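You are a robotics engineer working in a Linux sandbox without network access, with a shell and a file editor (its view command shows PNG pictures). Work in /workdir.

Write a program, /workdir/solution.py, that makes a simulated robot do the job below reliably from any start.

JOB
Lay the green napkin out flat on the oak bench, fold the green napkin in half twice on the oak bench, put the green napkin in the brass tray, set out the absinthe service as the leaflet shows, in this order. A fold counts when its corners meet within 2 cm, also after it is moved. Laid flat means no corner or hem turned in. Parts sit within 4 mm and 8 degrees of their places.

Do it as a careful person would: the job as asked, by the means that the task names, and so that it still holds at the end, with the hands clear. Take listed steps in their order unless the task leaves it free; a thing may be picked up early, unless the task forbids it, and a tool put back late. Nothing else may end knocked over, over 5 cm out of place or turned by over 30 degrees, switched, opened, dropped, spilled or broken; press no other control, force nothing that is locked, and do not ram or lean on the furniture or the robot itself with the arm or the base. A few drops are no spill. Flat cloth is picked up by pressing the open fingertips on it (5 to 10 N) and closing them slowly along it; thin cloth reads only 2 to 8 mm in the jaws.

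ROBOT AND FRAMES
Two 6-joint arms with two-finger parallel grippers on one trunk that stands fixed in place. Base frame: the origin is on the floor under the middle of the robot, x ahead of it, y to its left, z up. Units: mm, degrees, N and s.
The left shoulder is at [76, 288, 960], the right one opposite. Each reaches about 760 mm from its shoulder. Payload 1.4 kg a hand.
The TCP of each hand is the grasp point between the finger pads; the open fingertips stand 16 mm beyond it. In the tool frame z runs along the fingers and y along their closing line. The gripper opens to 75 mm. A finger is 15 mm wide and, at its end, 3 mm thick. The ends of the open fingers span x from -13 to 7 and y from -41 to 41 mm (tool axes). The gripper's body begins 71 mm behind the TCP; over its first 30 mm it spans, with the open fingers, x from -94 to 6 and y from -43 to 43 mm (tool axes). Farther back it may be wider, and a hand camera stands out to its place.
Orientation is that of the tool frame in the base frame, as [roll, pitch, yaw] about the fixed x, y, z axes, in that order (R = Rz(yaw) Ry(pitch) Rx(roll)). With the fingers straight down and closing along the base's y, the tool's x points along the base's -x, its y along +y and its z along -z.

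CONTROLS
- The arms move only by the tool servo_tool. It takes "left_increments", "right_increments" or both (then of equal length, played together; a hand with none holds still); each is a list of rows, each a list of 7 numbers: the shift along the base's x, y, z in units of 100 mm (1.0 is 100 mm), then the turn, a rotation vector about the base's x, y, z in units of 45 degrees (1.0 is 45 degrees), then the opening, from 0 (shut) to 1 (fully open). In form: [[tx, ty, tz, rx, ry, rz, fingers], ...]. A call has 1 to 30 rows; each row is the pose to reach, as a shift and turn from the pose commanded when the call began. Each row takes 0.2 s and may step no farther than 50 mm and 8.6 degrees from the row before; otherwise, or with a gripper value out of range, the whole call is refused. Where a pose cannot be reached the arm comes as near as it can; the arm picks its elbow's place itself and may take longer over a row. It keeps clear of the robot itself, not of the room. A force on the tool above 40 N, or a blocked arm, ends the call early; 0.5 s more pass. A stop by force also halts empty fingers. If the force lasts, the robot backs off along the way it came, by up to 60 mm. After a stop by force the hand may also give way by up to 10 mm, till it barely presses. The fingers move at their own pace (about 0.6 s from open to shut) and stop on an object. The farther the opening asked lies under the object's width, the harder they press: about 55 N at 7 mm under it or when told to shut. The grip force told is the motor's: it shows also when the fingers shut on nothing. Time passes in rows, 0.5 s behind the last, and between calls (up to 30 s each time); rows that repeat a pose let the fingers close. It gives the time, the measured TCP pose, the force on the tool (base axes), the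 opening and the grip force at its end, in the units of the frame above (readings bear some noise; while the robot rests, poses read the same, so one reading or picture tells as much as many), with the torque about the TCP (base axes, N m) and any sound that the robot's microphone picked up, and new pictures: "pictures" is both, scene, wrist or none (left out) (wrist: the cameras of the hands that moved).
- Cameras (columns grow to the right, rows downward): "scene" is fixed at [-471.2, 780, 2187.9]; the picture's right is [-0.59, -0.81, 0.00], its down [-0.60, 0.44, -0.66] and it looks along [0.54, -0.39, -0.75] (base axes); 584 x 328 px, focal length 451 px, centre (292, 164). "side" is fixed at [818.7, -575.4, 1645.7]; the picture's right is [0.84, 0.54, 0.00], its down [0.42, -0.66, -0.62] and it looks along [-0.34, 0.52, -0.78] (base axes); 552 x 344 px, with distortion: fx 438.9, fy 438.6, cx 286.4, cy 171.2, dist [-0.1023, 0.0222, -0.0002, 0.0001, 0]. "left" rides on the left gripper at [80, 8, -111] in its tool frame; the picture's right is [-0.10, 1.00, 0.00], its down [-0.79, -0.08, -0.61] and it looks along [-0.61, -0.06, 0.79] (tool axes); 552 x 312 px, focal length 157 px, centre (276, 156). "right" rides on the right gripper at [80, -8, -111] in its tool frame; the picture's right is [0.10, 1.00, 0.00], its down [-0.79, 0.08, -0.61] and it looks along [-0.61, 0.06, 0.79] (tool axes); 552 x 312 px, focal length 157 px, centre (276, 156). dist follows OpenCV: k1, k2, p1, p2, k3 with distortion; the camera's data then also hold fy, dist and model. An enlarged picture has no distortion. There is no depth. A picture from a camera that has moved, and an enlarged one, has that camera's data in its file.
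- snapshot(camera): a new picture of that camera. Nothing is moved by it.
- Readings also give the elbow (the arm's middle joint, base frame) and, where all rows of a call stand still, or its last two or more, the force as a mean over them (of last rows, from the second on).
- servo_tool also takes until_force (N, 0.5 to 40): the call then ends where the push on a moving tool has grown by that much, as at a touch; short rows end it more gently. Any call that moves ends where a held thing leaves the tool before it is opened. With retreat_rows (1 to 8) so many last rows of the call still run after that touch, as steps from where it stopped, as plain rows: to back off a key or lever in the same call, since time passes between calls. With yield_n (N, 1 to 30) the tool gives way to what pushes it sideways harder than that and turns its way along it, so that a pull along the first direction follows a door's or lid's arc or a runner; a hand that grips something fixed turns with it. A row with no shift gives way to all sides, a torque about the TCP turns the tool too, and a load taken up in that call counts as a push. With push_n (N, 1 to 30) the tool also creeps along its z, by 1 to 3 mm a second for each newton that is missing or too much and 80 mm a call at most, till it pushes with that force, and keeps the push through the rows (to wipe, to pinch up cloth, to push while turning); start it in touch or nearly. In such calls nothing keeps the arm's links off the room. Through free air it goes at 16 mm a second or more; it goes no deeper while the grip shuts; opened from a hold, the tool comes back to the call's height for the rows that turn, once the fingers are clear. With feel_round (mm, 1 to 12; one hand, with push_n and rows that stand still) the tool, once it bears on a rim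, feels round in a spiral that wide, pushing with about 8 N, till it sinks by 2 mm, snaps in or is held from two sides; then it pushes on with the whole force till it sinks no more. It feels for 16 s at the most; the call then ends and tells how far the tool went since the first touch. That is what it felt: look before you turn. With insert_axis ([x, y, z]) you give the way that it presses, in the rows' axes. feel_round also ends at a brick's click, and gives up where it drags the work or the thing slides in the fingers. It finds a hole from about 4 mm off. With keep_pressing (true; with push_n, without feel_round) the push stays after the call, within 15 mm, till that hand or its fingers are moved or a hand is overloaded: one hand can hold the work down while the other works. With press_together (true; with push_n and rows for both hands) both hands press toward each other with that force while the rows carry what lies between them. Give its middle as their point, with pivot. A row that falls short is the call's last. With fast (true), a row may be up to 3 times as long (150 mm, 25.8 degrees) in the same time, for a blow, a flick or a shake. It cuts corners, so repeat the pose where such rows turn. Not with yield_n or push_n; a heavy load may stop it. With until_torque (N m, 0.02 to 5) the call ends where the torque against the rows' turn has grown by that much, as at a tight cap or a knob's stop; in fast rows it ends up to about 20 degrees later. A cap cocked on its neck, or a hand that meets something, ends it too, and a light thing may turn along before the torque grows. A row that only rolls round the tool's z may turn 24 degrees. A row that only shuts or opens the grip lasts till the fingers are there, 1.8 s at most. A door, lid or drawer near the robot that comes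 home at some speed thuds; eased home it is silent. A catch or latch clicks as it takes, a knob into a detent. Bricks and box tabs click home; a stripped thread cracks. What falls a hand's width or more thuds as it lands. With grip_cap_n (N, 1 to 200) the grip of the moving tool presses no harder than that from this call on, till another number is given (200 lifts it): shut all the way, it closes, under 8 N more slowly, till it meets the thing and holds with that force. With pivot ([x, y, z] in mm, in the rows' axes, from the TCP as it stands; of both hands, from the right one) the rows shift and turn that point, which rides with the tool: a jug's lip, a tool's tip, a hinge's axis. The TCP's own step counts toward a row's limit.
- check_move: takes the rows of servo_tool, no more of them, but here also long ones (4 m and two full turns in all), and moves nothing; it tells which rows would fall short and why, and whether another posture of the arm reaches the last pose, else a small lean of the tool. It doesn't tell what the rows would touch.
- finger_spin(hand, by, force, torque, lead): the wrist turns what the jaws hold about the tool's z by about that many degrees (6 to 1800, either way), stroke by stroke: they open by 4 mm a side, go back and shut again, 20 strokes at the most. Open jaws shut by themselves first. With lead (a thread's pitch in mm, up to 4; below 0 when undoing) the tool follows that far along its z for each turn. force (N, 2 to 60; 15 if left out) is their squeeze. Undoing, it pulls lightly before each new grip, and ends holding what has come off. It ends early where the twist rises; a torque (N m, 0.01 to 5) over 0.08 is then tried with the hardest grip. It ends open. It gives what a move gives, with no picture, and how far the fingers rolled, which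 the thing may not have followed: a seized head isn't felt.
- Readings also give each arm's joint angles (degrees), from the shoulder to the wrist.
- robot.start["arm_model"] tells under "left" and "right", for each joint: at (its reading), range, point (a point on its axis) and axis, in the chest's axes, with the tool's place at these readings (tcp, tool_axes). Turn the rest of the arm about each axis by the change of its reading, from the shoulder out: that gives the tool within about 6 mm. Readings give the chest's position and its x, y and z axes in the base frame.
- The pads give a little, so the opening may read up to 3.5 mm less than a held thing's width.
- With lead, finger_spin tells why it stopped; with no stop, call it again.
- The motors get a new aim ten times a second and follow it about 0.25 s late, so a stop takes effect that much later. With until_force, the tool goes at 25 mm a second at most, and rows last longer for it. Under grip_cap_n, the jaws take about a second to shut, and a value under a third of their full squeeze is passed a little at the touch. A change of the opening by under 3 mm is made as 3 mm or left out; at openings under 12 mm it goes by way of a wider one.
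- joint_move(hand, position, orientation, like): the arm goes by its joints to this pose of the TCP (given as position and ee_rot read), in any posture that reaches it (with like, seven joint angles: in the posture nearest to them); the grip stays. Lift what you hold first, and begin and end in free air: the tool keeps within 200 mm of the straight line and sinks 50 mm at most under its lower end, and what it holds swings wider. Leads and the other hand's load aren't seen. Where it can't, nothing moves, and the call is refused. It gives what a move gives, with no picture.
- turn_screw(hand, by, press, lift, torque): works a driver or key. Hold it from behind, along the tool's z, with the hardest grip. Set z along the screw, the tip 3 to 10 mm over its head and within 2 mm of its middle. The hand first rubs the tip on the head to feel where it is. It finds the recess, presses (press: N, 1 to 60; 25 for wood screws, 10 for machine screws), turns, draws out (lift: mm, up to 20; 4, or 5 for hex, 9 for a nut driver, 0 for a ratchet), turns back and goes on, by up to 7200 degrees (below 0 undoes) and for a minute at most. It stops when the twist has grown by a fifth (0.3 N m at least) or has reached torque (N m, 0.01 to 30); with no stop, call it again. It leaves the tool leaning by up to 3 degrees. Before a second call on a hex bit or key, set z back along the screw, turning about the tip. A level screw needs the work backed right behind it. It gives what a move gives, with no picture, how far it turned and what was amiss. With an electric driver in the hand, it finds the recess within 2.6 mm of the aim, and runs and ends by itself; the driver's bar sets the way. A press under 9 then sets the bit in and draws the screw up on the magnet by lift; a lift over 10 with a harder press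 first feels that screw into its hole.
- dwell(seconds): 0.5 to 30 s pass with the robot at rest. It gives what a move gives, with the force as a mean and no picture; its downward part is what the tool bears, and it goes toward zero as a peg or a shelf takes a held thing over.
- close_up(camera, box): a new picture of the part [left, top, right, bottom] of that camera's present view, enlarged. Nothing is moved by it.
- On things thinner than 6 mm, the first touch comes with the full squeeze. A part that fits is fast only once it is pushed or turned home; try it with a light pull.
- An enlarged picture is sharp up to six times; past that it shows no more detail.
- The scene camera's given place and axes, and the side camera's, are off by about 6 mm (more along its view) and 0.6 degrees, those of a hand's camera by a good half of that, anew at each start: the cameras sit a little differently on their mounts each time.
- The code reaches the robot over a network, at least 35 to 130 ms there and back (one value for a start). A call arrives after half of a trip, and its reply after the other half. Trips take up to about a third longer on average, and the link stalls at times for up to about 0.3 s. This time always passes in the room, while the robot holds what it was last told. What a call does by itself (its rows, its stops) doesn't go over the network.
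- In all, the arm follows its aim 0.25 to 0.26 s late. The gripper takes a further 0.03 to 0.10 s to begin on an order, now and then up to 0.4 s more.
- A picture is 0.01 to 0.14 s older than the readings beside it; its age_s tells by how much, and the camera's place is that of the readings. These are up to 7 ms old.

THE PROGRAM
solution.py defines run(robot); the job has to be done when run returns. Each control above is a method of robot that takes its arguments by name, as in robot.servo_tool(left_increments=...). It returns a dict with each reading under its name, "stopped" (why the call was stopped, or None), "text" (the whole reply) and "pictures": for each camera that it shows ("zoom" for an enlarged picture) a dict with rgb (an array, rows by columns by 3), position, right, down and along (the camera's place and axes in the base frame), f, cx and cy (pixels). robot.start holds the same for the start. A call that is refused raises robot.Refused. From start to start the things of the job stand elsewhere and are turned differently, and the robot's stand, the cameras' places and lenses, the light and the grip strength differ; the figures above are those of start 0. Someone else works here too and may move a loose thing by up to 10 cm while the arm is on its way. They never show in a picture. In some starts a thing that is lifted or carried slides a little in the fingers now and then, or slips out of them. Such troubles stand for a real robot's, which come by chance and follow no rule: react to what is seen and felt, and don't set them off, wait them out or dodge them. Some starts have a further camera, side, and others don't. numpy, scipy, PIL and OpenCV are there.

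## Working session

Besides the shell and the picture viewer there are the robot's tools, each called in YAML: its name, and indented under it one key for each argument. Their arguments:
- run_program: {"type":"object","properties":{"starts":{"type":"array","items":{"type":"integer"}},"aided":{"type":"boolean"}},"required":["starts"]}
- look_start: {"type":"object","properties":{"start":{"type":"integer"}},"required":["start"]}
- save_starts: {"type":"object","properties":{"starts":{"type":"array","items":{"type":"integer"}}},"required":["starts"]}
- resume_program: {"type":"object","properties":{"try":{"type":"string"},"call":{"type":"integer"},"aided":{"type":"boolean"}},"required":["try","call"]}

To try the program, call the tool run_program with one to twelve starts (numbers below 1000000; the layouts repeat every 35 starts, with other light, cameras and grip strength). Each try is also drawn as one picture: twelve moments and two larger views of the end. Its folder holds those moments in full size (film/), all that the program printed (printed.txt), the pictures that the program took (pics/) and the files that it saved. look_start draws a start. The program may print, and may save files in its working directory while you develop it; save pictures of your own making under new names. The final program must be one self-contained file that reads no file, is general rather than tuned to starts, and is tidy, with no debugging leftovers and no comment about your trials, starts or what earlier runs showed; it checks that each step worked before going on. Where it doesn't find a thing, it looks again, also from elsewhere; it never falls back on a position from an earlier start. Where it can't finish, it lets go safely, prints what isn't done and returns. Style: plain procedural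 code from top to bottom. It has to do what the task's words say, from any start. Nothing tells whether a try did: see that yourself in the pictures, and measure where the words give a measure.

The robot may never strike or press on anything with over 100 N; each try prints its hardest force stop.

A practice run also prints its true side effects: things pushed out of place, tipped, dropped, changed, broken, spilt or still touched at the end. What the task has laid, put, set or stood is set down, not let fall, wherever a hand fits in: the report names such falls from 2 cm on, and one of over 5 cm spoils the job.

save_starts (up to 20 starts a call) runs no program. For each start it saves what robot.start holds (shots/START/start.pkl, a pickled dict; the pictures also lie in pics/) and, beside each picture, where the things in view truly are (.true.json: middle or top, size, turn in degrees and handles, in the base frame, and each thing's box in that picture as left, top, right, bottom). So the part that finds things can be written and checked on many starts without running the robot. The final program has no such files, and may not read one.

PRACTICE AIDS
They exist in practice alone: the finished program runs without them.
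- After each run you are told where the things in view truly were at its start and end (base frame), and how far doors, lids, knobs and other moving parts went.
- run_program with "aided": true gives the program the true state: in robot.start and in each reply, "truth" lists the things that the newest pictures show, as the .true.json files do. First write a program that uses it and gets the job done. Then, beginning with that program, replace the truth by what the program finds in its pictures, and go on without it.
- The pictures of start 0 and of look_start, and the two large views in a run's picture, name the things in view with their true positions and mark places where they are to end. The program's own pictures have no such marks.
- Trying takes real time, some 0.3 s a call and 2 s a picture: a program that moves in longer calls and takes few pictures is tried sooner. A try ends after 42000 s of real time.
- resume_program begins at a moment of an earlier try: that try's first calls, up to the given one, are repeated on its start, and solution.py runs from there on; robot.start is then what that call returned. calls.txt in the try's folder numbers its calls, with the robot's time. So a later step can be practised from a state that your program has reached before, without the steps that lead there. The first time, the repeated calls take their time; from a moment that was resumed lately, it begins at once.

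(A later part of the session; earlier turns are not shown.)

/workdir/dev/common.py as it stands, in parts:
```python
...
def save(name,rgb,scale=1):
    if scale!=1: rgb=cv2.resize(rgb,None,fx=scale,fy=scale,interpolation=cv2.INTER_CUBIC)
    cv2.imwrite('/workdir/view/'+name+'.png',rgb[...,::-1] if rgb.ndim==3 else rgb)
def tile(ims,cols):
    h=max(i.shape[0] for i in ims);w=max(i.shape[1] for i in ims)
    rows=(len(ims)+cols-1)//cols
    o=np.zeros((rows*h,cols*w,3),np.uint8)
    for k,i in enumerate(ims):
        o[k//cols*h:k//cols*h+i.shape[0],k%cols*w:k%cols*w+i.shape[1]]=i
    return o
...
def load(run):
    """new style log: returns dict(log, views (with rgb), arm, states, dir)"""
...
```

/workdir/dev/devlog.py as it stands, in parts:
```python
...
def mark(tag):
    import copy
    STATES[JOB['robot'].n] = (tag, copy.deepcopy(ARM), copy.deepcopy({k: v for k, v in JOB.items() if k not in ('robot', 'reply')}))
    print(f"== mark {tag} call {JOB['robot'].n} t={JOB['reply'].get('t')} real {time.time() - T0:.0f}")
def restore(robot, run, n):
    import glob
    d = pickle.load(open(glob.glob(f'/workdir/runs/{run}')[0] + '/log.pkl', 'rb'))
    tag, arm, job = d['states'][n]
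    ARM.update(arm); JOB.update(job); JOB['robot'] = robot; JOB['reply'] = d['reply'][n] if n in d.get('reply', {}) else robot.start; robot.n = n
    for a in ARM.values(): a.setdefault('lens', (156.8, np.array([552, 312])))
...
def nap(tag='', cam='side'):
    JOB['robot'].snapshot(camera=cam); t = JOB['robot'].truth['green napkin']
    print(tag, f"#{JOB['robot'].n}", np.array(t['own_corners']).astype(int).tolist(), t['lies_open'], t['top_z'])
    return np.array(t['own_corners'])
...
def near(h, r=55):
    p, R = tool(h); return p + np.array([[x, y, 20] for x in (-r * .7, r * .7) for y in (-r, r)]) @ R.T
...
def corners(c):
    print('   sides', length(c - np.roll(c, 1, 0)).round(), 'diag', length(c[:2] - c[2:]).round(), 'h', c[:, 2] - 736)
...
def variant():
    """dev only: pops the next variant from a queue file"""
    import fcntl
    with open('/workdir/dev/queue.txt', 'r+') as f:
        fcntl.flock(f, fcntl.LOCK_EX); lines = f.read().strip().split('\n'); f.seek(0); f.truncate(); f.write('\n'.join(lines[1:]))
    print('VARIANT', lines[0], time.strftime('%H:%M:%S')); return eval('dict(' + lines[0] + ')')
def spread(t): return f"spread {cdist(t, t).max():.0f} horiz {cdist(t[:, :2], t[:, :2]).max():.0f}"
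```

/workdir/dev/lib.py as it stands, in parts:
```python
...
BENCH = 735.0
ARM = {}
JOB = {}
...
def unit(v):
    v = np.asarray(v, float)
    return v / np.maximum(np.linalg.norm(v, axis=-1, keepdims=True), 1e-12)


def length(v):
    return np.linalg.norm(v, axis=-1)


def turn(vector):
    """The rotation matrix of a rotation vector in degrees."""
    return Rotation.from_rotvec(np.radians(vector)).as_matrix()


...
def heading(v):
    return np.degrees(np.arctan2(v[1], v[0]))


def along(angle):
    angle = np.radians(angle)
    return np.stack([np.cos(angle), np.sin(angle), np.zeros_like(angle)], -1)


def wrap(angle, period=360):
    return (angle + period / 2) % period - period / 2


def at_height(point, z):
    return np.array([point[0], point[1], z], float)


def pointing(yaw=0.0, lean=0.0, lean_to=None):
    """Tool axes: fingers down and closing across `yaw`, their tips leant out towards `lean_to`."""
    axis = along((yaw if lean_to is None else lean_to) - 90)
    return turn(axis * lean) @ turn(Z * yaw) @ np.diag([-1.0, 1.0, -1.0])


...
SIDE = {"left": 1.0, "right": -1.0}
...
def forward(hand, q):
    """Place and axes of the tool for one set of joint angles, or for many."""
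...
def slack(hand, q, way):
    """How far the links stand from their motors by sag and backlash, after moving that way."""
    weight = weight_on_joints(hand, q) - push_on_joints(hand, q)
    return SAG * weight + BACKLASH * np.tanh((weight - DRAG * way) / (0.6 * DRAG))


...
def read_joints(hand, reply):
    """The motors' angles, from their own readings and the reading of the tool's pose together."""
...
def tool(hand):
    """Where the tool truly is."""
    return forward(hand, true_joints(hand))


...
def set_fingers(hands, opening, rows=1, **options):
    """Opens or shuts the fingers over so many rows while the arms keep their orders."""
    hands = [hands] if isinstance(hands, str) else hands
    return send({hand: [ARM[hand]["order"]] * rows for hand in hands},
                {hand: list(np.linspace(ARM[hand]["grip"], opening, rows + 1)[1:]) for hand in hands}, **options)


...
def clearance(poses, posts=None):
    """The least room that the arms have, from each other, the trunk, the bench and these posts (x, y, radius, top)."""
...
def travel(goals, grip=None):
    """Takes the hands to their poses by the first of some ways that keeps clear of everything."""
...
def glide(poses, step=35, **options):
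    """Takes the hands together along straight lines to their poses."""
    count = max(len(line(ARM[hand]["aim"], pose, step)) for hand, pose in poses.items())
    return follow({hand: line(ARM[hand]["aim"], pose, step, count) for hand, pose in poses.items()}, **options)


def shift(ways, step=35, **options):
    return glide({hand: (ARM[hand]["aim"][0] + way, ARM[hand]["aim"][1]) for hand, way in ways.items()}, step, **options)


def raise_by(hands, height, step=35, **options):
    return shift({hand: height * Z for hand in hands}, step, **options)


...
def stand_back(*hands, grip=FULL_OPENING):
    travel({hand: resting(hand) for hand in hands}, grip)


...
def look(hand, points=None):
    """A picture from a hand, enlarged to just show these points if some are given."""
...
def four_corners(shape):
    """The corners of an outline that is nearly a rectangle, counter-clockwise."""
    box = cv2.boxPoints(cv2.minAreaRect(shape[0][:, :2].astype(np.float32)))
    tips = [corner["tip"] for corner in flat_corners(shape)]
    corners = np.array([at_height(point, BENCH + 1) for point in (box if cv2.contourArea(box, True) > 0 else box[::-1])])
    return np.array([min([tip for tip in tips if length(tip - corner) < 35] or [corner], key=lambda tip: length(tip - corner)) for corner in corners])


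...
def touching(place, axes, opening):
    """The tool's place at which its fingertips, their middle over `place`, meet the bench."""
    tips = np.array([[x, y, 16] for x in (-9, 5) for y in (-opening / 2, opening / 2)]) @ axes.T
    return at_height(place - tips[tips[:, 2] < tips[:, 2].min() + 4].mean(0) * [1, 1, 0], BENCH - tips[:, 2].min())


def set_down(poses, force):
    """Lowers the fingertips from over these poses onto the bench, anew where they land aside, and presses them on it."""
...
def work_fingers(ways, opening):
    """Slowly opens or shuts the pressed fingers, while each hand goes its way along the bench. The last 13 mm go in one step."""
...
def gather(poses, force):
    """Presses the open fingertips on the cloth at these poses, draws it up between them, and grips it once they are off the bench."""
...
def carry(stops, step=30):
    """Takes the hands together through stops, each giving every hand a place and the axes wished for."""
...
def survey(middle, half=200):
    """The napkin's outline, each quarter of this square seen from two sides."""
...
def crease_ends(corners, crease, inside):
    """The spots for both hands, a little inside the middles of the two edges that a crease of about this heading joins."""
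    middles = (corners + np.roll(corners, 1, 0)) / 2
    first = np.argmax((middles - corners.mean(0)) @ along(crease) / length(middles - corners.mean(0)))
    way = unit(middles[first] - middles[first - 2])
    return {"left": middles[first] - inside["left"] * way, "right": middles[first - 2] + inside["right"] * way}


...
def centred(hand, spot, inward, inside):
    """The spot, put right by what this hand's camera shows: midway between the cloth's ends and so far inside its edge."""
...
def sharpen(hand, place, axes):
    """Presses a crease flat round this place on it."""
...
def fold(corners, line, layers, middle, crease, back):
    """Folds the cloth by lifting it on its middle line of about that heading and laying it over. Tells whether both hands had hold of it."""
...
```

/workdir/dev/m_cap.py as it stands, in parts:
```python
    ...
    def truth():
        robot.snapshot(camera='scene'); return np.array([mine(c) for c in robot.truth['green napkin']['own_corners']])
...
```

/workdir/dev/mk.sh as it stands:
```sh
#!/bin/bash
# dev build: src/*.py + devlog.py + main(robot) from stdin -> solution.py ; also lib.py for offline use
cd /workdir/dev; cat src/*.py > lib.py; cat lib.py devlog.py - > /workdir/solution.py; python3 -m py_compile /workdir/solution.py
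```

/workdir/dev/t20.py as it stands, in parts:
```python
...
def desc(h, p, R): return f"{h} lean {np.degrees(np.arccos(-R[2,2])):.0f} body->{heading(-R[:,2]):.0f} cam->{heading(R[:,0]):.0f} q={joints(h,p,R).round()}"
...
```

```bash
cd /workdir/dev; cat m_unfold.py; cat last.py film.py; cat ../runs/066_start0/printed.txt | cut -c1-220 | head -70
```

```text
def slide_tray(c, yaw, way):
    h = 'left'; u = along(yaw); p = at_height(c - 121 * u, 735 + 16 + 8)
    R, cost = stances({h: ([yaw], [(p, 0), (p + way, 0)])}); R = R[h]
    travel({h: (p + 90 * Z, R)}, 30); move(h, p, step=15); set_fingers(h, 0, rows=4); show(h, 'rim')
    move(h, p + 3 * Z, free=False); move(h, p + way + 3 * Z, step=12, free=False); show(h, 'slid'); move(h, p + way, free=False)
    set_fingers(h, 30, rows=2); raise_by([h], 100)
def main(robot):
    restore(robot, '015_start0', 37); JOB.update(posts=POSTS0, lane=125, mine=1); JOB['bench hue'] = -0.27
    slide_tray(mine((439, 413, 735)), 88.5, np.array([-60, 70, 0.]))
    shape = survey((480, 110), 160); mark('heap')
    points = shape[0]; middle = points.mean(0)
    end = points[np.argmax((points - middle) @ along(60))]; inward = heading(middle - end); p = end + 30 * along(inward)
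    R, cost = stances({'left': ([inward, inward + 20, inward - 20], [(at_height(p, 751), 0)])})
    stand_back('right'); pinch({'left': (p, R['left'], 0 * Z)}, 60, 4); ARM['left']['inner'] = np.sign(R['left'][1, 1]) * -1
    L = JOB['lane']
    carry([{'left': ((400, L + 60, 1000), None)}, {'left': ((380, L, 1210), None)}, {'left': ((380, L - 110, 1210), None)}]); nap('hung'); mark('hung')
    carry([{'left': ((380, L - 110, 1195), None)}, {'left': ((380, L + 240, 880), None)}], step=25); nap('dragged')
    found = flat_corners(outline(inspect('right', square_round((380, L - 20), 130)))); print(found[:2]); mark('dragged')
    take_corners({'right': found[0]}); nap('Q'); mark('Q')
    carry([pair(380, 1080, 300, (-20, facing('right', 90)))]); apart = stretch(380, 1080, 300); nap('taut'); mark('taut')
    carry([pair(290, 1080, apart - 15), pair(290, 1030, apart - 15), pair(550, 790, apart - 15)], step=25); nap('triangle')
    set_fingers('left', 60, rows=3); raise_by(['left'], 90)
    found = flat_corners(outline(inspect('left', square_round((340, L), 150)))); print(found[:2]); mark('apex')
import sys
from common import *
import glob
run=sys.argv[1]; nz=int(sys.argv[2]); ns=eval(sys.argv[3]); cols=int(sys.argv[4]) if len(sys.argv)>4 else 3
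def L(f): return np.clip(255*(cv2.imread(f)[...,::-1]/255.)**0.6,0,255).astype(np.uint8)
fs=sorted(glob.glob(f'/workdir/runs/{run}*/pics/*.png'),key=lambda f:int(os.path.basename(f).split('_')[0]))
z=[f for f in fs if 'zoom' in f][-nz:] if nz else []; s=[f for f in fs if 'side' in f]; s=[s[k] for k in ns]
ims=[cv2.resize(L(f),(368,208),interpolation=cv2.INTER_AREA) for f in z]+[cv2.resize(L(f)[50:215,170:462],(368,208),interpolation=cv2.INTER_CUBIC) for f in s]
print([os.path.basename(f) for f in z+s]); save('z',tile(ims,cols))
import sys
from common import *
run,cam,cols,sc=sys.argv[1],sys.argv[2],int(sys.argv[3]),float(sys.argv[4]);sl=sys.argv[5] if len(sys.argv)>5 else ':'
box=eval(sys.argv[6]) if len(sys.argv)>6 else (0,0,9999,9999)
fs=eval("sorted(glob.glob(f'/workdir/runs/{run}*/pics/*{cam}.png'),key=lambda f:int(os.path.basename(f).split('_')[0]))["+sl+"]")
print([os.path.basename(f)[:-4] for f in fs])
ims=[cv2.imread(f)[...,::-1][box[1]:box[3],box[0]:box[2]] for f in fs]
save('z',tile([cv2.resize(np.clip(255*(im/255.)**0.6,0,255).astype(np.uint8),None,fx=sc,fy=sc,interpolation=cv2.INTER_CUBIC if sc>1 else cv2.INTER_AREA) for im in ims],cols))
   fold 5 left lean 0 body->-180 cam->92 q=[ 10.  35. 117.  29.  90. -78.] right lean 6 body->92 cam->-88 q=[ 42.  58.  73.  53.  95. -50.]
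   centred left [188.9 179.6] 19.0
   centred right [184.8 187.6] 17.7
before #170 [[214, 289, 736], [221, -82, 736], [592, -64, 738], [584, 296, 736]] 0.97 745.0
   land {'left': array([0.56, 1.02, 0.  ]), 'right': array([0.34, 0.64, 0.  ])}
pinched #182 [[228, 290, 736], [238, -83, 736], [578, -73, 738], [571, 293, 736]] 0.91 759.0
== mark pinched call 182 t=426.1 real 99
   moved [ 14.  17. -14. -13.] [1.8, 1.5]
   land {'left': array([-0.7 , -0.67,  0.  ]), 'right': array([0.8, 0.5, 0. ])}
pinched #196 [[245, 291, 736], [252, -83, 736], [562, -75, 738], [553, 296, 736]] 0.83 774.0
== mark pinched call 196 t=446.9 real 209
   moved [ 31.  31. -30. -31.] [2.2, 2.0]
   carry cost 6.2
hang #201 [[355, 313, 761], [642, 77, 765], [659, 91, 776], [364, 311, 762]] 0.11 947.0
== mark hang call 201 t=455.1 real 257
   carry cost 10.9
down #203 [[344, 310, 736], [621, 55, 736], [620, 54, 738], [347, 307, 737]] 0.48 773.0
== mark down call 203 t=459.9 real 285
strip #207 [[345, 310, 736], [621, 55, 736], [620, 55, 739], [347, 307, 737]] 0.5 747.0
   sides [  4. 376.   3. 372.] diag [375. 372.] h [0. 0. 3. 1.]
== mark strip call 227 t=519.8 real 363
   fold 18 left lean 0 body->-180 cam->48 q=[  22.   46.   96.   39.   90. -110.] right lean 30 body->-132 cam->-132 q=[50. 45. 99.  5. 91.  2.]
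   centred left [187.8 187. ] 22.0
   centred right [190.4 183. ] 14.2
sharp #247 [[345, 310, 736], [621, 55, 736], [620, 55, 739], [347, 307, 737]] 0.51 744.0
== mark sharp call 248 t=558.0 real 472
   centred left [187.8 187.9] 16.0
   centred right [190.4 187.5] 15.3
before #251 [[345, 310, 736], [621, 55, 736], [620, 55, 739], [347, 307, 737]] 0.51 744.0
   land {'left': array([-0.64,  1.76,  0.  ]), 'right': array([1.04, 0.48, 0.  ])}
!! call 256 stopped in row 3 (right hand): the held thing left the tool; the commanded pose is now the measured one []
pinched #264 [[356, 307, 736], [610, 54, 737], [607, 64, 740], [361, 301, 737]] 0.47 760.0
== mark pinched call 264 t=579.5 real 615
   moved [ 10.  -8. -16.  14.] [1.8, 1.8]
   land {'left': array([-2.  ,  1.43,  0.  ]), 'right': array([-2.22, -0.87,  0.  ])}
   land {'left': array([ 0.45, -0.3 ,  0.  ])}
pinched #280 [[365, 296, 736], [609, 70, 737], [603, 82, 740], [375, 287, 737]] 0.44 773.0
== mark pinched call 280 t=605.8 real 829
   moved [ 24. -19. -31.  34.] [2.6, 1.8]
   carry cost 0.7
hang #284 [[515, 122, 744], [554, 141, 752], [559, 137, 765], [519, 130, 762]] 0.08 947.0
== mark hang call 284 t=612.2 real 868
   carry cost 12.7
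down #286 [[506, 117, 736], [538, 149, 736], [522, 160, 737], [503, 128, 736]] 0.26 776.0
== mark down call 286 t=616.9 real 901
quarter #290 [[504, 114, 736], [539, 145, 736], [524, 157, 737], [502, 125, 736]] 0.27 775.0
   sides [11. 47. 19. 39.] diag [47. 42.] h [0. 0. 1. 0.]
== mark quarter call 290 t=623.5 real 922
```

```bash
cd /workdir/dev; cat > f2.py <<'EOF'
def lay2(spots, axes, hanging, end, crease, tilt):
    across, start = spots["left"] - spots["right"], (spots["left"] + spots["right"]) / 2
    swivel, trail = wrap(crease - heading(across)), along(crease - 90)
    return [{hand: (at_height(place + side * length(across) / 2 * along(crease + (share - 1) * swivel), BENCH + 16 + height),
                     turn(t * np.cross(trail, Z)) @ turn(share * swivel * Z) @ axes[hand]) for hand, side in SIDE.items()}
             for place, height, share, t in [(start, 70, 0, 0), (start, hanging + 40, 0.5, 0), (end + 1.45 * hanging * trail, hanging + 30, 1, 15), (end + 1.4 * hanging * trail, hanging + 10, 1, 20),
                                             (end + 0.9 * hanging * trail, hanging - 20, 1, 25), (end + 0.4 * hanging * trail, hanging / 2, 1, tilt), (end + 15 * trail, 24, 1, tilt), (end, 16, 1, tilt)]]
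def fold2(V):
    c = four_corners(JOB['shape']); inside = dict(left=V['il'], right=V['ir']); width = V['w']
    spots = crease_ends(c, 60, inside); across = unit(spots["left"] - spots["right"]); hd = heading(across)
    axes = dict(left=pointing(hd, -V['lean']), right=pointing(hd, V['rlean']))
    print(*[desc(h, at_height(spots[h], 751), axes[h]) for h in axes], clearance({h: (touching(spots[h], axes[h], width), axes[h]) for h in SIDE}))
    travel({hand: (touching(spots[hand], axes[hand], width) + 70 * Z, axes[hand]) for hand in SIDE}, grip=width)
    spots = {hand: centred(hand, spots[hand], -side * across, inside[hand]) for hand, side in SIDE.items()}
    if V.get('sharpen'):
        sharpen("right", spots["right"], axes["right"])
        glide({"right": (touching(spots["right"], axes["right"], width) + 70 * Z, axes["right"])}, grip=width); mark('sharp')
        spots = {hand: centred(hand, spots[hand], -side * across, inside[hand]) for hand, side in SIDE.items()}
    t0 = nap('before')
    def report(tag):
        t = nap(tag); mark(tag); print('   moved', ((t - t0) @ np.cross(across, Z)).round(), ((t - t0) @ across).round(), [ARM[h]['opening'] for h in SIDE])
        for h in SIDE: look(h, near(h, 60))
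    poses = {hand: (touching(spots[hand], axes[hand], width), axes[hand]) for hand in SIDE}
    if V.get('pre'):
        set_down(poses, V['f']); work_fingers({hand: 0 * Z for hand in poses}, V['pre']); raise_by(poses, 2, push=0 * Z, free=False); raise_by(poses, 6, free=False)
        set_fingers(list(SIDE), width); report('pre')
    gather(poses, V['f']); report('pinched')
    crease = V.get('crease', 80); stops = lay2(spots, axes, (370 - 2 * width + V.get('pre', width)) / 2, np.array([385, 100, 0.]), crease, V['tilt'])
    carry(stops[:3], 20); nap('hang'); mark('hang')
    for h in SIDE: look(h, near(h, 60))
    carry(stops[3:], 15); print(spread(nap('down'))); mark('down')
    for h in SIDE: look(h, near(h, 60))
    set_fingers(list(SIDE), 30)
    shift({hand: 20 * Z + 45 * side * along(crease) for hand, side in SIDE.items()}, 12, free=False)
    raise_by(SIDE, 60); print(spread(nap('quarter'))); mark('quarter')
    for h in SIDE: look(h)
EOF
cat f2.py - > m_tmp.py <<'EOF'
def main(robot):
    restore(robot, '048_start0', 166); V = variant()
    c = np.array([k['tip'] if isinstance(k, dict) else k for k in JOB['cs']]); c = c[np.argsort([heading(p - c.mean(0)) for p in c])]
    mid = np.array([415, 130, 736.])
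    assert fold(c, 90, 1, mid, 152, 1)
    corners(nap('strip')); JOB['shape'] = survey(mid, 200); mark('strip')
    fold2(V)
EOF
./mk.sh < m_tmp.py; echo "il=11,ir=8,w=73,pre=42,f=10,lean=37,rlean=24,sharpen=1,tilt=25" > queue.txt
```

```text
(no output)
```

resume_program:
  try: "048_start0"
  call: 166
  aided: true

```text
start 0: the program ran to its end; ended at 611 s after 121 calls; force stops 0; side effects: none; picture: runs/072_start0/film.png
truly, at the start (base frame, mm): green napkin middle [499.0, 104.0, 758.0], its own corners [[436.0, 115.0, 736.0], [488.0, -4.0, 736.0], [492.0, 109.0, 806.0], [510.0, 226.0, 736.0]], 18% lying open; oak bench top [587.0, 220.0, 735.0], turned -90.0 degrees; linen tray top [439.0, 413.0, 739.0], turned -93.0 degrees; walnut serving plank middle [515.0, -259.0, 766.0], turned -91.0 degrees; reservoir glass middle [247.0, -173.0, 789.0], turned 176.0 degrees; small carafe middle [411.0, -188.0, 800.0], turned -63.0 degrees; absinthe miniature middle [394.0, -285.0, 784.0], turned -148.0 degrees; dripper bowl middle [282.0, -248.0, 756.0], turned -173.0 degrees; absinthe sugar cube middle [304.0, -149.0, 752.0], turned -151.0 degrees; carafe stopper middle [294.0, -391.0, 759.0], turned 71.0 degrees; stirrer middle [369.0, -371.0, 803.0], turned -91.0 degrees; absinthe board middle [401.0, -258.0, 753.0], turned -91.0 degrees; brass tray middle [439.0, 413.0, 746.0], turned -93.0 degrees
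truly, at the end (base frame, mm): green napkin middle [450.0, 89.0, 738.0], its own corners [[540.0, 164.0, 736.0], [545.0, 164.0, 736.0], [549.0, 175.0, 749.0], [533.0, 166.0, 736.0]], 27% lying open; oak bench top [587.0, 220.0, 735.0], turned -90.0 degrees; linen tray top [399.0, 484.0, 739.0], turned -95.0 degrees; walnut serving plank middle [515.0, -259.0, 766.0], turned -91.0 degrees; reservoir glass middle [247.0, -173.0, 789.0], turned 176.0 degrees; small carafe middle [411.0, -188.0, 800.0], turned -63.0 degrees; absinthe miniature middle [394.0, -285.0, 784.0], turned -148.0 degrees; dripper bowl middle [282.0, -248.0, 756.0], turned -173.0 degrees; absinthe sugar cube middle [304.0, -149.0, 752.0], turned -151.0 degrees; carafe stopper middle [294.0, -391.0, 759.0], turned 71.0 degrees; stirrer middle [369.0, -371.0, 803.0], turned -91.0 degrees; absinthe board middle [401.0, -258.0, 753.0], turned -91.0 degrees; brass tray middle [399.0, 484.0, 746.0], turned -95.0 degrees
.63, 0.04, 0.  ])}
pinched #182 [[229, 290, 736], [240, -83, 736], [579, -73, 738], [572, 295, 736]] 0.91 762.0
== mark pinched call 182 t=425.7 real 71
   moved [ 15.  19. -13. -12.] [1.8, 1.5]
   land {'left': array([-0.48,  0.91,  0.  ]), 'right': array([1.52, 0.44, 0.  ])}
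pinched #196 [[244, 291, 736], [253, -82, 736], [562, -76, 738], [555, 295, 736]] 0.83 772.0
== mark pinched call 196 t=446.8 real 138
   moved [ 30.  32. -30. -29.] [2.2, 2.2]
   carry cost 9.3
hang #201 [[313, 308, 761], [647, 144, 763], [662, 160, 776], [325, 306, 763]] 0.12 947.0
== mark hang call 201 t=455.1 real 168
   carry cost 20.7
down #203 [[305, 300, 736], [634, 120, 736], [634, 122, 739], [307, 298, 737]] 0.48 774.0
== mark down call 203 t=460.0 real 188
strip #207 [[305, 300, 736], [634, 120, 736], [634, 122, 740], [307, 298, 737]] 0.51 745.0
   sides [  3. 375.   4. 371.] diag [374. 372.] h [0. 0. 4. 1.]
== mark strip call 227 t=516.9 real 245
left lean 37 body->62 cam->-118 q=[-3. 71. 61. 69. 59. 52.] right lean 24 body->-118 cam->-118 q=[ 47.  49.  90.  18.  84. -13.] 8.945433292246321
   centred left [186.8 188.2] 16.6
   centred right [192.  186.5] -0.2
== mark sharp call 246 t=555.5 real 332
   centred left [187.  188.3] 11.2
   centred right [191.3 186.5] 7.3
before #249 [[305, 300, 736], [634, 120, 736], [634, 122, 740], [307, 298, 737]] 0.51 745.0
   land {'left': array([-0.21, -0.25,  0.  ]), 'right': array([ 0.85, -1.05,  0.  ])}
pre #257 [[319, 295, 736], [619, 133, 736], [619, 134, 740], [321, 293, 737]] 0.47 757.0
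== mark pre call 257 t=570.1 real 392
   moved [ 15. -19. -19.  15.] [2. 4. 4. 2.] [72.6, 72.8]
   land {'left': array([1.01, 0.12, 0.  ]), 'right': array([ 0.01, -0.02,  0.  ])}
!! call 263 stopped in row 13 (right hand): the held thing left the tool; the commanded pose is now the measured one []
pinched #271 [[351, 286, 736], [600, 146, 737], [597, 153, 739], [352, 283, 737]] 0.4 783.0
== mark pinched call 271 t=592.7 real 559
   moved [ 47. -42. -47.  47.] [ 9.  7. 10.  8.] [2.9, 8.4]
   carry cost 0.2
hang #275 [[593, 150, 753], [599, 151, 738], [613, 158, 754], [593, 147, 756]] 0.05 931.0
== mark hang call 275 t=598.8 real 598
   carry cost 0.3
down #279 [[539, 165, 736], [545, 164, 736], [548, 175, 749], [533, 166, 736]] 0.23 789.0
spread 22 horiz 17
== mark down call 279 t=604.8 real 640
quarter #285 [[540, 164, 736], [545, 164, 736], [549, 175, 749], [533, 166, 736]] 0.27 753.0
spread 22 horiz 18
== mark quarter call 285 t=611.1 real 662
```

```bash
cd /workdir/dev; python3 last.py 072 8 '[-4,-3,-2,-1]' 3
```

```text
['302_zoom.png', '303_zoom.png', '317_zoom.png', '318_zoom.png', '321_zoom.png', '322_zoom.png', '325_zoom.png', '326_zoom.png', '316_side.png', '320_side.png', '324_side.png', '330_side.png']
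```

View /workdir/view/z.png

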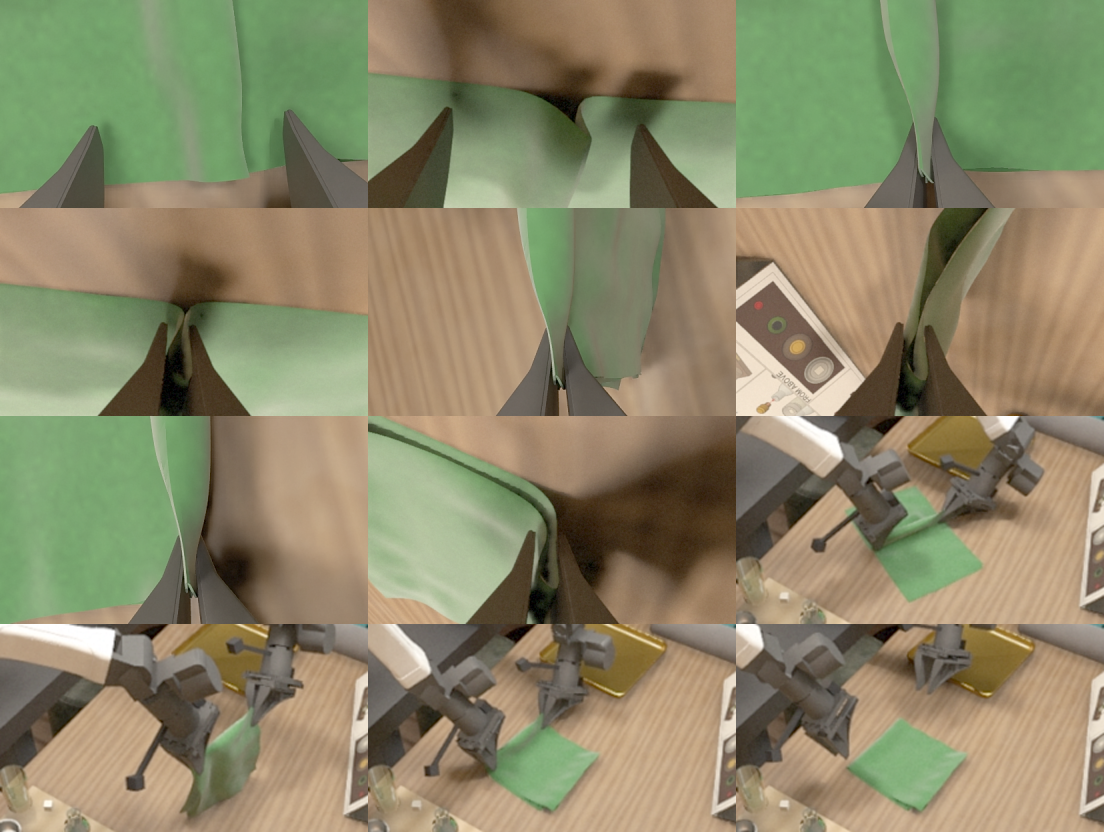

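```bash
cd /workdir/dev; ls ../runs/072_start0/pics | sort -n | tail -5; python3 - <<'EOF'
from common import *
import glob
fs=sorted(glob.glob('/workdir/runs/072*/pics/*.png'),key=lambda f:int(os.path.basename(f).split('_')[0]))
def L(f): return np.clip(255*(cv2.imread(f)[...,::-1]/255.)**0.7,0,255).astype(np.uint8)
s=[f for f in fs if 'side' in f]
ims=[L(fs[-2]),L(fs[-1])]+[cv2.resize(L(f)[120:205,250:400],(552,312),interpolation=cv2.INTER_CUBIC) for f in (s[-3],s[-1])]
save('z',tile(ims,2))
EOF
```

```text
330_side.png
331_left.json
331_left.png
332_right.json
332_right.png
```

View /workdir/view/z.png

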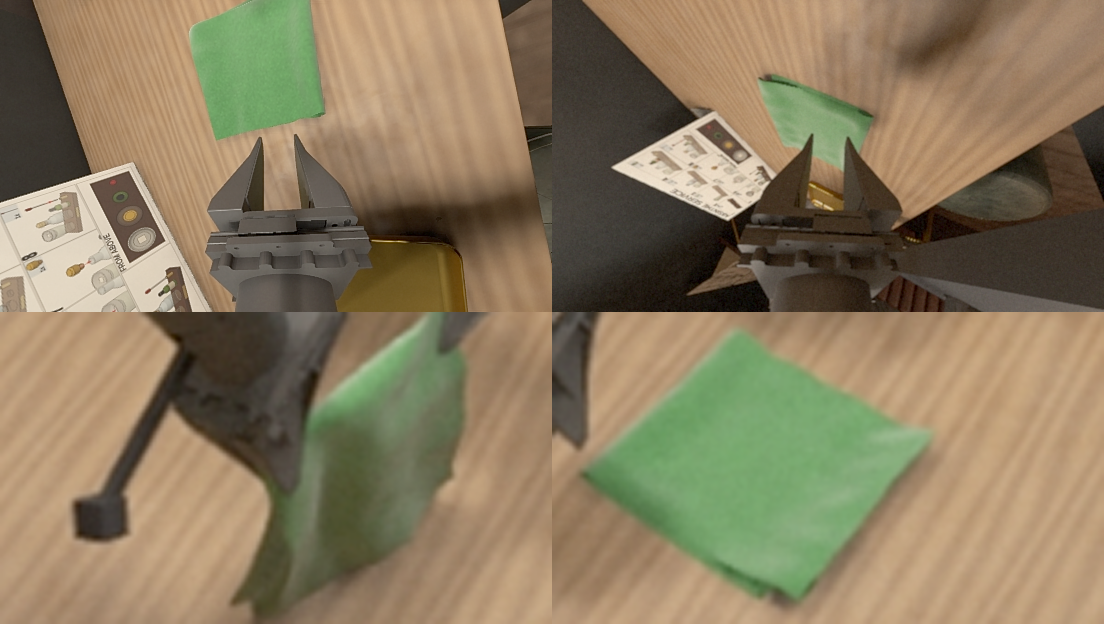

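```bash
cd /workdir/dev; cat > f3.py <<'EOF'
def tow(h, V, diag):
    """diag: present heading in which the held corner points"""
    p0, R0 = ARM[h]['aim']; H = V['H']
    way = [((400, 215), 0.6 * H, 110), ((450, 280), H, 85), ((468, 355), H, 100), ((420, 455), H, 120), ((350, 542), H - 10, 130), ((322, 575), 24, 130)]
    stops = [{h: (np.array([x, y, 751. + z]), turn(Z * (d - diag)) @ R0)} for (x, y), z, d in way]
    for k in (slice(0, 3), slice(3, 4), slice(4, 6)):
        carry(stops[k], 14); print(desc(h, *tool(h))); print(spread(nap('tow'))); look(h)
    mark('in')
    set_fingers(h, 30); shift({h: 25 * Z + 25 * along(100)}, 12, free=False); raise_by([h], 80); print(spread(nap('tray'))); look(h); mark('tray')
    print(JOB['robot'].truth['brass tray'])
EOF
cat f3.py - > m_tmp.py <<'EOF'
def main(robot):
    restore(robot, '072_start0', 279); V = variant()
    set_fingers('right', 30); shift({'right': 20 * Z - 45 * along(80)}, 12, free=False); raise_by(['right'], 80); stand_back('right')
    print(spread(nap('right gone')))
    tow('left', V, 125)
EOF
./mk.sh < m_tmp.py; echo "H=45" > queue.txt
```

```text
(no output)
```

resume_program:
  try: "072_start0"
  call: 279
  aided: true

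```text
start 0: the program ran to its end; ended at 635 s after 19 calls; force stops 0; side effects: none; picture: runs/073_start0/film.png
truly, at the start (base frame, mm): green napkin middle [499.0, 104.0, 758.0], its own corners [[436.0, 115.0, 736.0], [488.0, -4.0, 736.0], [492.0, 109.0, 806.0], [510.0, 226.0, 736.0]], 18% lying open; oak bench top [587.0, 220.0, 735.0], turned -90.0 degrees; linen tray top [439.0, 413.0, 739.0], turned -93.0 degrees; walnut serving plank middle [515.0, -259.0, 766.0], turned -91.0 degrees; reservoir glass middle [247.0, -173.0, 789.0], turned 176.0 degrees; small carafe middle [411.0, -188.0, 800.0], turned -63.0 degrees; absinthe miniature middle [394.0, -285.0, 784.0], turned -148.0 degrees; dripper bowl middle [282.0, -248.0, 756.0], turned -173.0 degrees; absinthe sugar cube middle [304.0, -149.0, 752.0], turned -151.0 degrees; carafe stopper middle [294.0, -391.0, 759.0], turned 71.0 degrees; stirrer middle [369.0, -371.0, 803.0], turned -91.0 degrees; absinthe board middle [401.0, -258.0, 753.0], turned -91.0 degrees; brass tray middle [439.0, 413.0, 746.0], turned -93.0 degrees
truly, at the end (base frame, mm): green napkin middle [380.0, 484.0, 741.0], its own corners [[468.0, 559.0, 740.0], [492.0, 561.0, 740.0], [479.0, 572.0, 746.0], [465.0, 558.0, 739.0]], 28% lying open; oak bench top [587.0, 220.0, 735.0], turned -90.0 degrees; linen tray top [399.0, 484.0, 739.0], turned -95.0 degrees; walnut serving plank middle [515.0, -259.0, 766.0], turned -91.0 degrees; reservoir glass middle [247.0, -173.0, 789.0], turned 176.0 degrees; small carafe middle [411.0, -188.0, 800.0], turned -63.0 degrees; absinthe miniature middle [394.0, -285.0, 784.0], turned -148.0 degrees; dripper bowl middle [282.0, -248.0, 756.0],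 turned -173.0 degrees; absinthe sugar cube middle [304.0, -149.0, 752.0], turned -151.0 degrees; carafe stopper middle [294.0, -391.0, 759.0], turned 71.0 degrees; stirrer middle [369.0, -371.0, 803.0], turned -91.0 degrees; brass tray middle [399.0, 484.0, 746.0], turned -95.0 degrees; teal t-shirt middle [583.0, 744.0, 783.0], its own corners (two of the hem, then the upper outer ends) [[591.0, 650.0, 743.0], [563.0, 754.0, 741.0], [712.0, 664.0, 751.0], [523.0, 675.0, 740.0]], the middle of its top edge [615.0, 855.0, 743.0], 12% lying open; absinthe board middle [401.0, -258.0, 753.0], turned -91.0 degrees; wash basket middle [605.0, 752.0, 785.0], turned 0.0 degrees
VARIANT H=45 13:57:16
right gone #284 [[540, 165, 736], [545, 165, 736], [548, 176, 749], [533, 166, 736]] 0.25 789.0
spread 22 horiz 18
   carry cost 0.0
left lean 33 body->84 cam->-136 q=[-21.  66.  56.  74.  61.  24.]
tow #286 [[575, 263, 736], [565, 255, 736], [589, 264, 747], [570, 269, 736]] 0.24 815.0
spread 28 horiz 26
   carry cost 0.0
left lean 35 body->100 cam->-116 q=[-38.  62.  66.  69.  60.  26.]
tow #289 [[547, 406, 739], [543, 395, 736], [564, 413, 743], [544, 406, 741]] 0.24 812.0
spread 29 horiz 28
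   carry cost 0.0
left lean 34 body->109 cam->-106 q=[-59.  69.  58.  77.  64.  15.]
tow #292 [[468, 560, 740], [492, 561, 740], [478, 572, 746], [464, 558, 739]] 0.26 794.0
spread 28 horiz 28
== mark in call 293 t=628.2 real 808
tray #297 [[468, 559, 740], [492, 561, 740], [479, 572, 746], [465, 558, 739]] 0.28 756.0
spread 27 horiz 27
== mark tray call 298 t=634.4 real 827
{'name': 'brass tray', 'centre': [399.0, 484.0, 746.0], 'size': [250.0, 250.0, 22.0], 'yaw': -95.0, 'tilt': 0, 'foot_top_z': [735.0, 757.0]}
```

```bash
cd /workdir/dev; python3 - <<'EOF'
from common import *
import glob
fs=sorted(glob.glob('/workdir/runs/073*/pics/*.png'),key=lambda f:int(os.path.basename(f).split('_')[0]))
def L(f): return np.clip(255*(cv2.imread(f)[...,::-1]/255.)**0.7,0,255).astype(np.uint8)
s=[f for f in fs if 'side' in f][-4:]; l=[f for f in fs if 'left' in f][-4:]
ims=[cv2.resize(L(f)[20:190,220:520],(368,208),interpolation=cv2.INTER_CUBIC) for f in s]+[cv2.resize(L(f),(368,208),interpolation=cv2.INTER_AREA) for f in l[1:]]
save('z',tile(ims,4))
EOF
```

```text
(no output)
```

View /workdir/view/z.png

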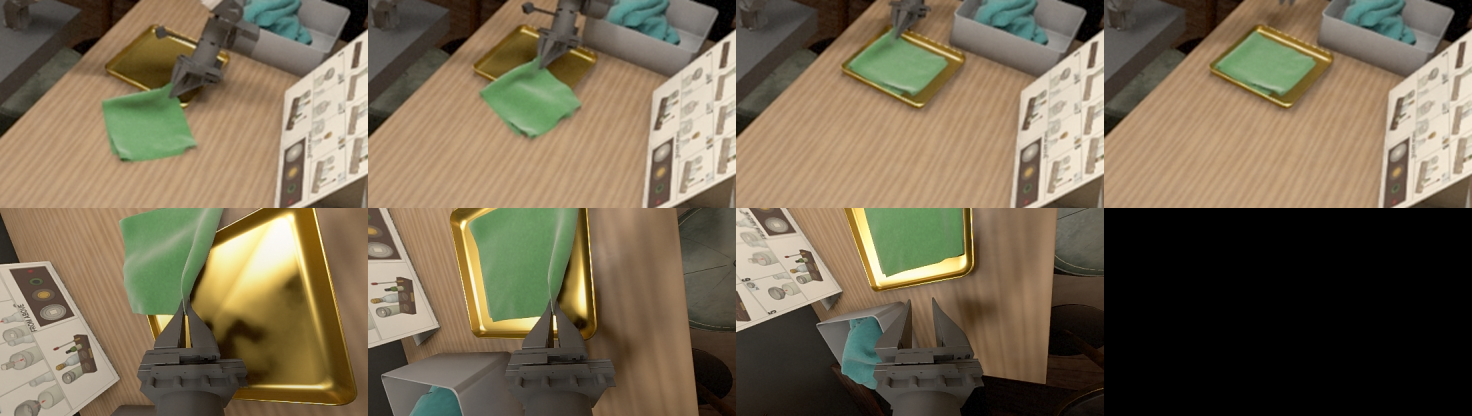

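```bash
cd /workdir/dev; python3 - <<'EOF'
from lib import *
import pickle
np.set_printoptions(precision=1,suppress=True,linewidth=160)
def mine(p):
    p = np.array(p, float); return p + np.radians(1.5) * np.cross(Z, p - [150, -70, 0])
for run in ('072','073'):
  d=pickle.load(open(f'/workdir/runs/{run}_start0/log.pkl','rb'))
  last=None
  base=166 if run=='072' else 279
  for k,(name,kw,r,pics) in enumerate(d['log']):
    n=base+k
    if 'truth' in r and name=='snapshot' and kw['camera']=='side' and n>=249:
        t=[x for x in r['truth'] if x['name']=='green napkin'][0]; c=np.array([mine(p) for p in t['own_corners']])
        ARM.update(d['arm'])
        q=read_joints('left',r); p,R=forward('left',q+ARM['left']['offset']+slack('left',q,0*q)); tip=p+R@[-1,0,16]
        q=read_joints('right',r); p,R=forward('right',q+ARM['right']['offset']+slack('right',q,0*q)); tip2=p+R@[-1,0,16]
        print(n,tip,'hem',length(c-tip),'diag',length(c-tip2),'span',length(tip-tip2).round(),r['left_opening'])
EOF
```

```text
Traceback (most recent call last):
  File "<stdin>", line 15, in <module>
  File "/workdir/dev/lib.py", line 164, in read_joints
    q = np.delete(reply[hand + "_joint angles"], 2)
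                  ~~~~~^^^^^^^^^^^^^^^^^^^^^^^^
KeyError: 'left_joint angles'
```

```bash
cd /workdir/dev; python3 - <<'EOF'
from lib import *
import pickle
np.set_printoptions(precision=1,suppress=True,linewidth=160)
def mine(p):
    p = np.array(p, float); return p + np.radians(1.5) * np.cross(Z, p - [150, -70, 0])
for run in ('072','073'):
  d=pickle.load(open(f'/workdir/runs/{run}_start0/log.pkl','rb'))
  last=None
  base=166 if run=='072' else 279
  for k,(name,kw,r,pics) in enumerate(d['log']):
    n=base+k
    if 'left_joint angles' in r: last=r
    if 'truth' in r and name=='snapshot' and kw['camera']=='side' and n>=249:
        t=[x for x in r['truth'] if x['name']=='green napkin'][0]; c=np.array([mine(p) for p in t['own_corners']]); r=last
        ARM.update(d['arm'])
        q=read_joints('left',r); p,R=forward('left',q+ARM['left']['offset']+slack('left',q,0*q)); tip=p+R@[-1,0,16]
        q=read_joints('right',r); p,R=forward('right',q+ARM['right']['offset']+slack('right',q,0*q)); tip2=p+R@[-1,0,16]
        print(n,tip,'hem',length(c-tip),'diag',length(c-tip2),'span',length(tip-tip2).round(),r['left_opening'])
EOF
```

```text
249 [457.7 202.8 809.4] hem [205.  199.2 197.  202. ] diag [258.8 264.  263.4 256.1] span 153.0 75.0
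257 [457.2 208.1 746. ] hem [174.  168.9 168.3 171.2] diag [238.  239.6 239.8 235.5] span 152.0 72.6
271 [457.4 208.6 747.5] hem [142.7 146.4 141.  140. ] diag [222.7 225.8 225.5 219.5] span 153.0 2.9
275 [590.1 138.4 895.9] hem [144.8 159.8 146.4 141.4] diag [224.8 236.2 233.6 220.6] span 151.0 2.9
279 [405.2 173.  752.5] hem [128.7 134.7 137.  122.8] diag [219.1 222.9 232.1 215.5] span 153.0 2.9
285 [409.1 220.3 828.5] hem [162.  165.9 159.2 156.1] diag [274.5 277.6 283.9 271.6] span 247.0 29.9
284 [405.5 173.1 752.5] hem [129.4 134.3 136.7 122.4] diag [602.2 604.  608.9 600.5] span 563.0 2.9
286 [468.9 348.7 777.9] hem [129.6 127.6 136.8 122.4] diag [697.6 687.2 699.6 701. ] span 726.0 2.9
289 [422.1 448.8 776.6] hem [122.9 123.9 135.8 119.6] diag [814.6 804.4 824.5 813.1] span 814.0 2.9
292 [325.5 568.6 758.2] hem [127.3 151.1 136.8 123.6] diag [941.6 946.4 953.  939.3] span 930.0 2.9
297 [347.  642.9 834.1] hem [159.6 175.1 157.8 158.8] diag [940.6 946.4 953.1 939.5] span 987.0 29.9
```

```bash
cd /workdir/dev; cat common.py; python3 - <<'EOF'
from common import *
t=truth(0)
print(type(t), list(t)[:30] if isinstance(t,dict) else [x['name'] for x in t])
EOF
ls ../shots/0 ../shots/0/pics
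```

```text
import pickle,json,glob,os,numpy as np,cv2
def start(n): return pickle.load(open(f'/workdir/shots/{n}/start.pkl','rb'))
def truth(n):
    d={}
    for f in glob.glob(f'/workdir/shots/{n}/pics/*.true.json'):
        for t in json.load(open(f))['things']: d[t['name']]=t
    return d
def save(name,rgb,scale=1):
    if scale!=1: rgb=cv2.resize(rgb,None,fx=scale,fy=scale,interpolation=cv2.INTER_CUBIC)
    cv2.imwrite('/workdir/view/'+name+'.png',rgb[...,::-1] if rgb.ndim==3 else rgb)
def tile(ims,cols):
    h=max(i.shape[0] for i in ims);w=max(i.shape[1] for i in ims)
    rows=(len(ims)+cols-1)//cols
    o=np.zeros((rows*h,cols*w,3),np.uint8)
    for k,i in enumerate(ims):
        o[k//cols*h:k//cols*h+i.shape[0],k%cols*w:k%cols*w+i.shape[1]]=i
    return o
def load_run(run):
    """log entries with pictures attached: list of (kind, reading, {cam: dict with rgb}, cmd)"""
    d=glob.glob(f'/workdir/runs/{run}*')[0]
    log=pickle.load(open(d+'/log.pkl','rb'))
    js=[(f,json.load(open(f))) for f in sorted(glob.glob(d+'/pics/*.json'))]
    used=set()
    for k,r,cs,cmd in log:
        for name,c in cs.items():
            for f,j in js:
                if f not in used and f.endswith(f'_{name}.json') and np.allclose(j['position'],c['position'],atol=.051) and abs(j['cx']-c['cx'])<.06:
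                    used.add(f);c['rgb']=cv2.imread(f[:-5]+'.png')[...,::-1].copy();c['file']=os.path.basename(f)[:-5];break
    return log
def load(run):
    """new style log: returns dict(log, views (with rgb), arm, states, dir)"""
    d=glob.glob(f'/workdir/runs/{run}')[0]
    L=pickle.load(open(d+'/log.pkl','rb'));L['dir']=d
    js=[(f,json.load(open(f))) for f in sorted(glob.glob(d+'/pics/*.json')) if not os.path.basename(f).startswith('000')]
    used=set()
    for v in L['views']:
        c=v['raw']
        for f,j in js:
            if f not in used and np.allclose(j['position'],c['position'],atol=.051) and abs(j['cx']-c['cx'])<.06 and abs(j['f']-c['f'])<.06:
                used.add(f);v['rgb']=cv2.imread(f[:-5]+'.png')[...,::-1].copy();v['file']=os.path.basename(f)[:-5];break
    return L
def plot(series,w=260,h=260,equal=False,title=''):
    """series: list of (x,y) arrays -> rgb image with unit-ish grid"""
    im=np.full((h,w,3),255,np.uint8);xs=np.concatenate([s[0] for s in series]);ys=np.concatenate([s[1] for s in series])
    x0,x1,y0,y1=xs.min(),xs.max()+1e-9,ys.min(),ys.max()+1e-9
    f=lambda x,y:(int(25+(x-x0)/(x1-x0)*(w-32)),int(h-14-(y-y0)/(y1-y0)*(h-28)))
    for lo,hi,vert in((x0,x1,1),(y0,y1,0)):
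        st=10**np.floor(np.log10((hi-lo)/3));st*=[m for m in(1,2,5,10) if (hi-lo)/st/m<=9][0]
        for g in np.arange(np.ceil(lo/st),hi/st+1e-6)*st:
            a,b=(f(g,y0),f(g,y1)) if vert else (f(x0,g),f(x1,g));cv2.line(im,a,b,(215,215,215))
            cv2.putText(im,f'{g:g}',(a[0]-6,h-2) if vert else (0,a[1]+3),0,.33,(0,0,0))
    for (x,y),c in zip(series,[(200,0,0),(0,0,200),(0,140,0),(200,120,0),(150,0,150),(0,150,150)]*9):
        p=np.array([f(a,b) for a,b in zip(x,y)],np.int32);cv2.polylines(im,[p],False,c,1,cv2.LINE_AA)
        for q in p: cv2.circle(im,tuple(q),2,c,-1)
    cv2.putText(im,title,(30,11),0,.4,(0,0,0));return im
<class 'dict'> ['green napkin', 'oak bench', 'linen tray', 'walnut serving plank', 'reservoir glass', 'small carafe', 'absinthe miniature', 'dripper bowl', 'absinthe sugar cube', 'carafe stopper', 'stirrer', 'absinthe board', 'brass tray']
../shots/0:
pics
start.pkl

../shots/0/pics:
000_left.json
000_left.png
000_left.true.json
000_right.json
000_right.png
000_right.true.json
000_scene.json
000_scene.png
000_scene.true.json
000_side.json
000_side.png
000_side.true.json
```

```bash
cd /workdir/dev; python3 - <<'EOF'
from common import *
from lib import along
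ims=[]
for n in range(35):
    t=truth(n); im=np.full((150,290,3),235,np.uint8)
    S=5.0
    px=lambda p:(int((880-p[1])/S),int((860-p[0])/S))
    def rect(c,yaw,a,b,col,fill=False):
        c=np.array(c,float); pts=np.array([px(c+along(yaw)*a*i/2+along(yaw+90)*b*j/2) for i,j in((1,1),(1,-1),(-1,-1),(-1,1))],np.int32)
        cv2.fillPoly(im,[pts],col) if fill else cv2.polylines(im,[pts],True,col,1,cv2.LINE_AA)
    b=t['oak bench']; c=b.get('centre',b.get('top')); rect(c,0,800,1290,(220,190,150),True)
    k=t['brass tray']; rect(k['centre'],k['yaw'],250,250,(200,160,0),True)
    k=t['absinthe board']; rect(k['centre'],k['yaw'],270,330,(250,240,210),True)
    k=t['walnut serving plank']; rect(k['centre'],k['yaw'],230,80,(90,50,30),True)
    k=t['green napkin']; rect(k['centre'],0,150,230,(0,150,0))
    for name,r,col in(('reservoir glass',28,(0,200,200)),('small carafe',26,(0,0,255)),('absinthe miniature',15,(0,100,0)),('dripper bowl',28,(120,120,120)),('absinthe sugar cube',9,(255,0,255)),('carafe stopper',14,(0,0,0)),('stirrer',7,(255,0,0))):
        if name in t: cv2.circle(im,px(t[name]['centre']),max(1,int(r/S)),col,-1)
    for name,k in t.items():
        if 'basket' in name or 'bin' in name or 'crate' in name: rect(k['centre'],k['yaw'],k['size'][0],k['size'][1],(80,80,80))
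    cv2.circle(im,px((60,300)),3,(0,0,0));cv2.circle(im,px((60,-300)),3,(0,0,0))
    cv2.putText(im,str(n),(2,12),0,.45,(0,0,0)); ims.append(im)
save('z',tile(ims,5))
print({k for n in range(35) for k in truth(n)})
EOF
```

```text
Traceback (most recent call last):
  File "<stdin>", line 12, in <module>
KeyError: 'brass tray'
```

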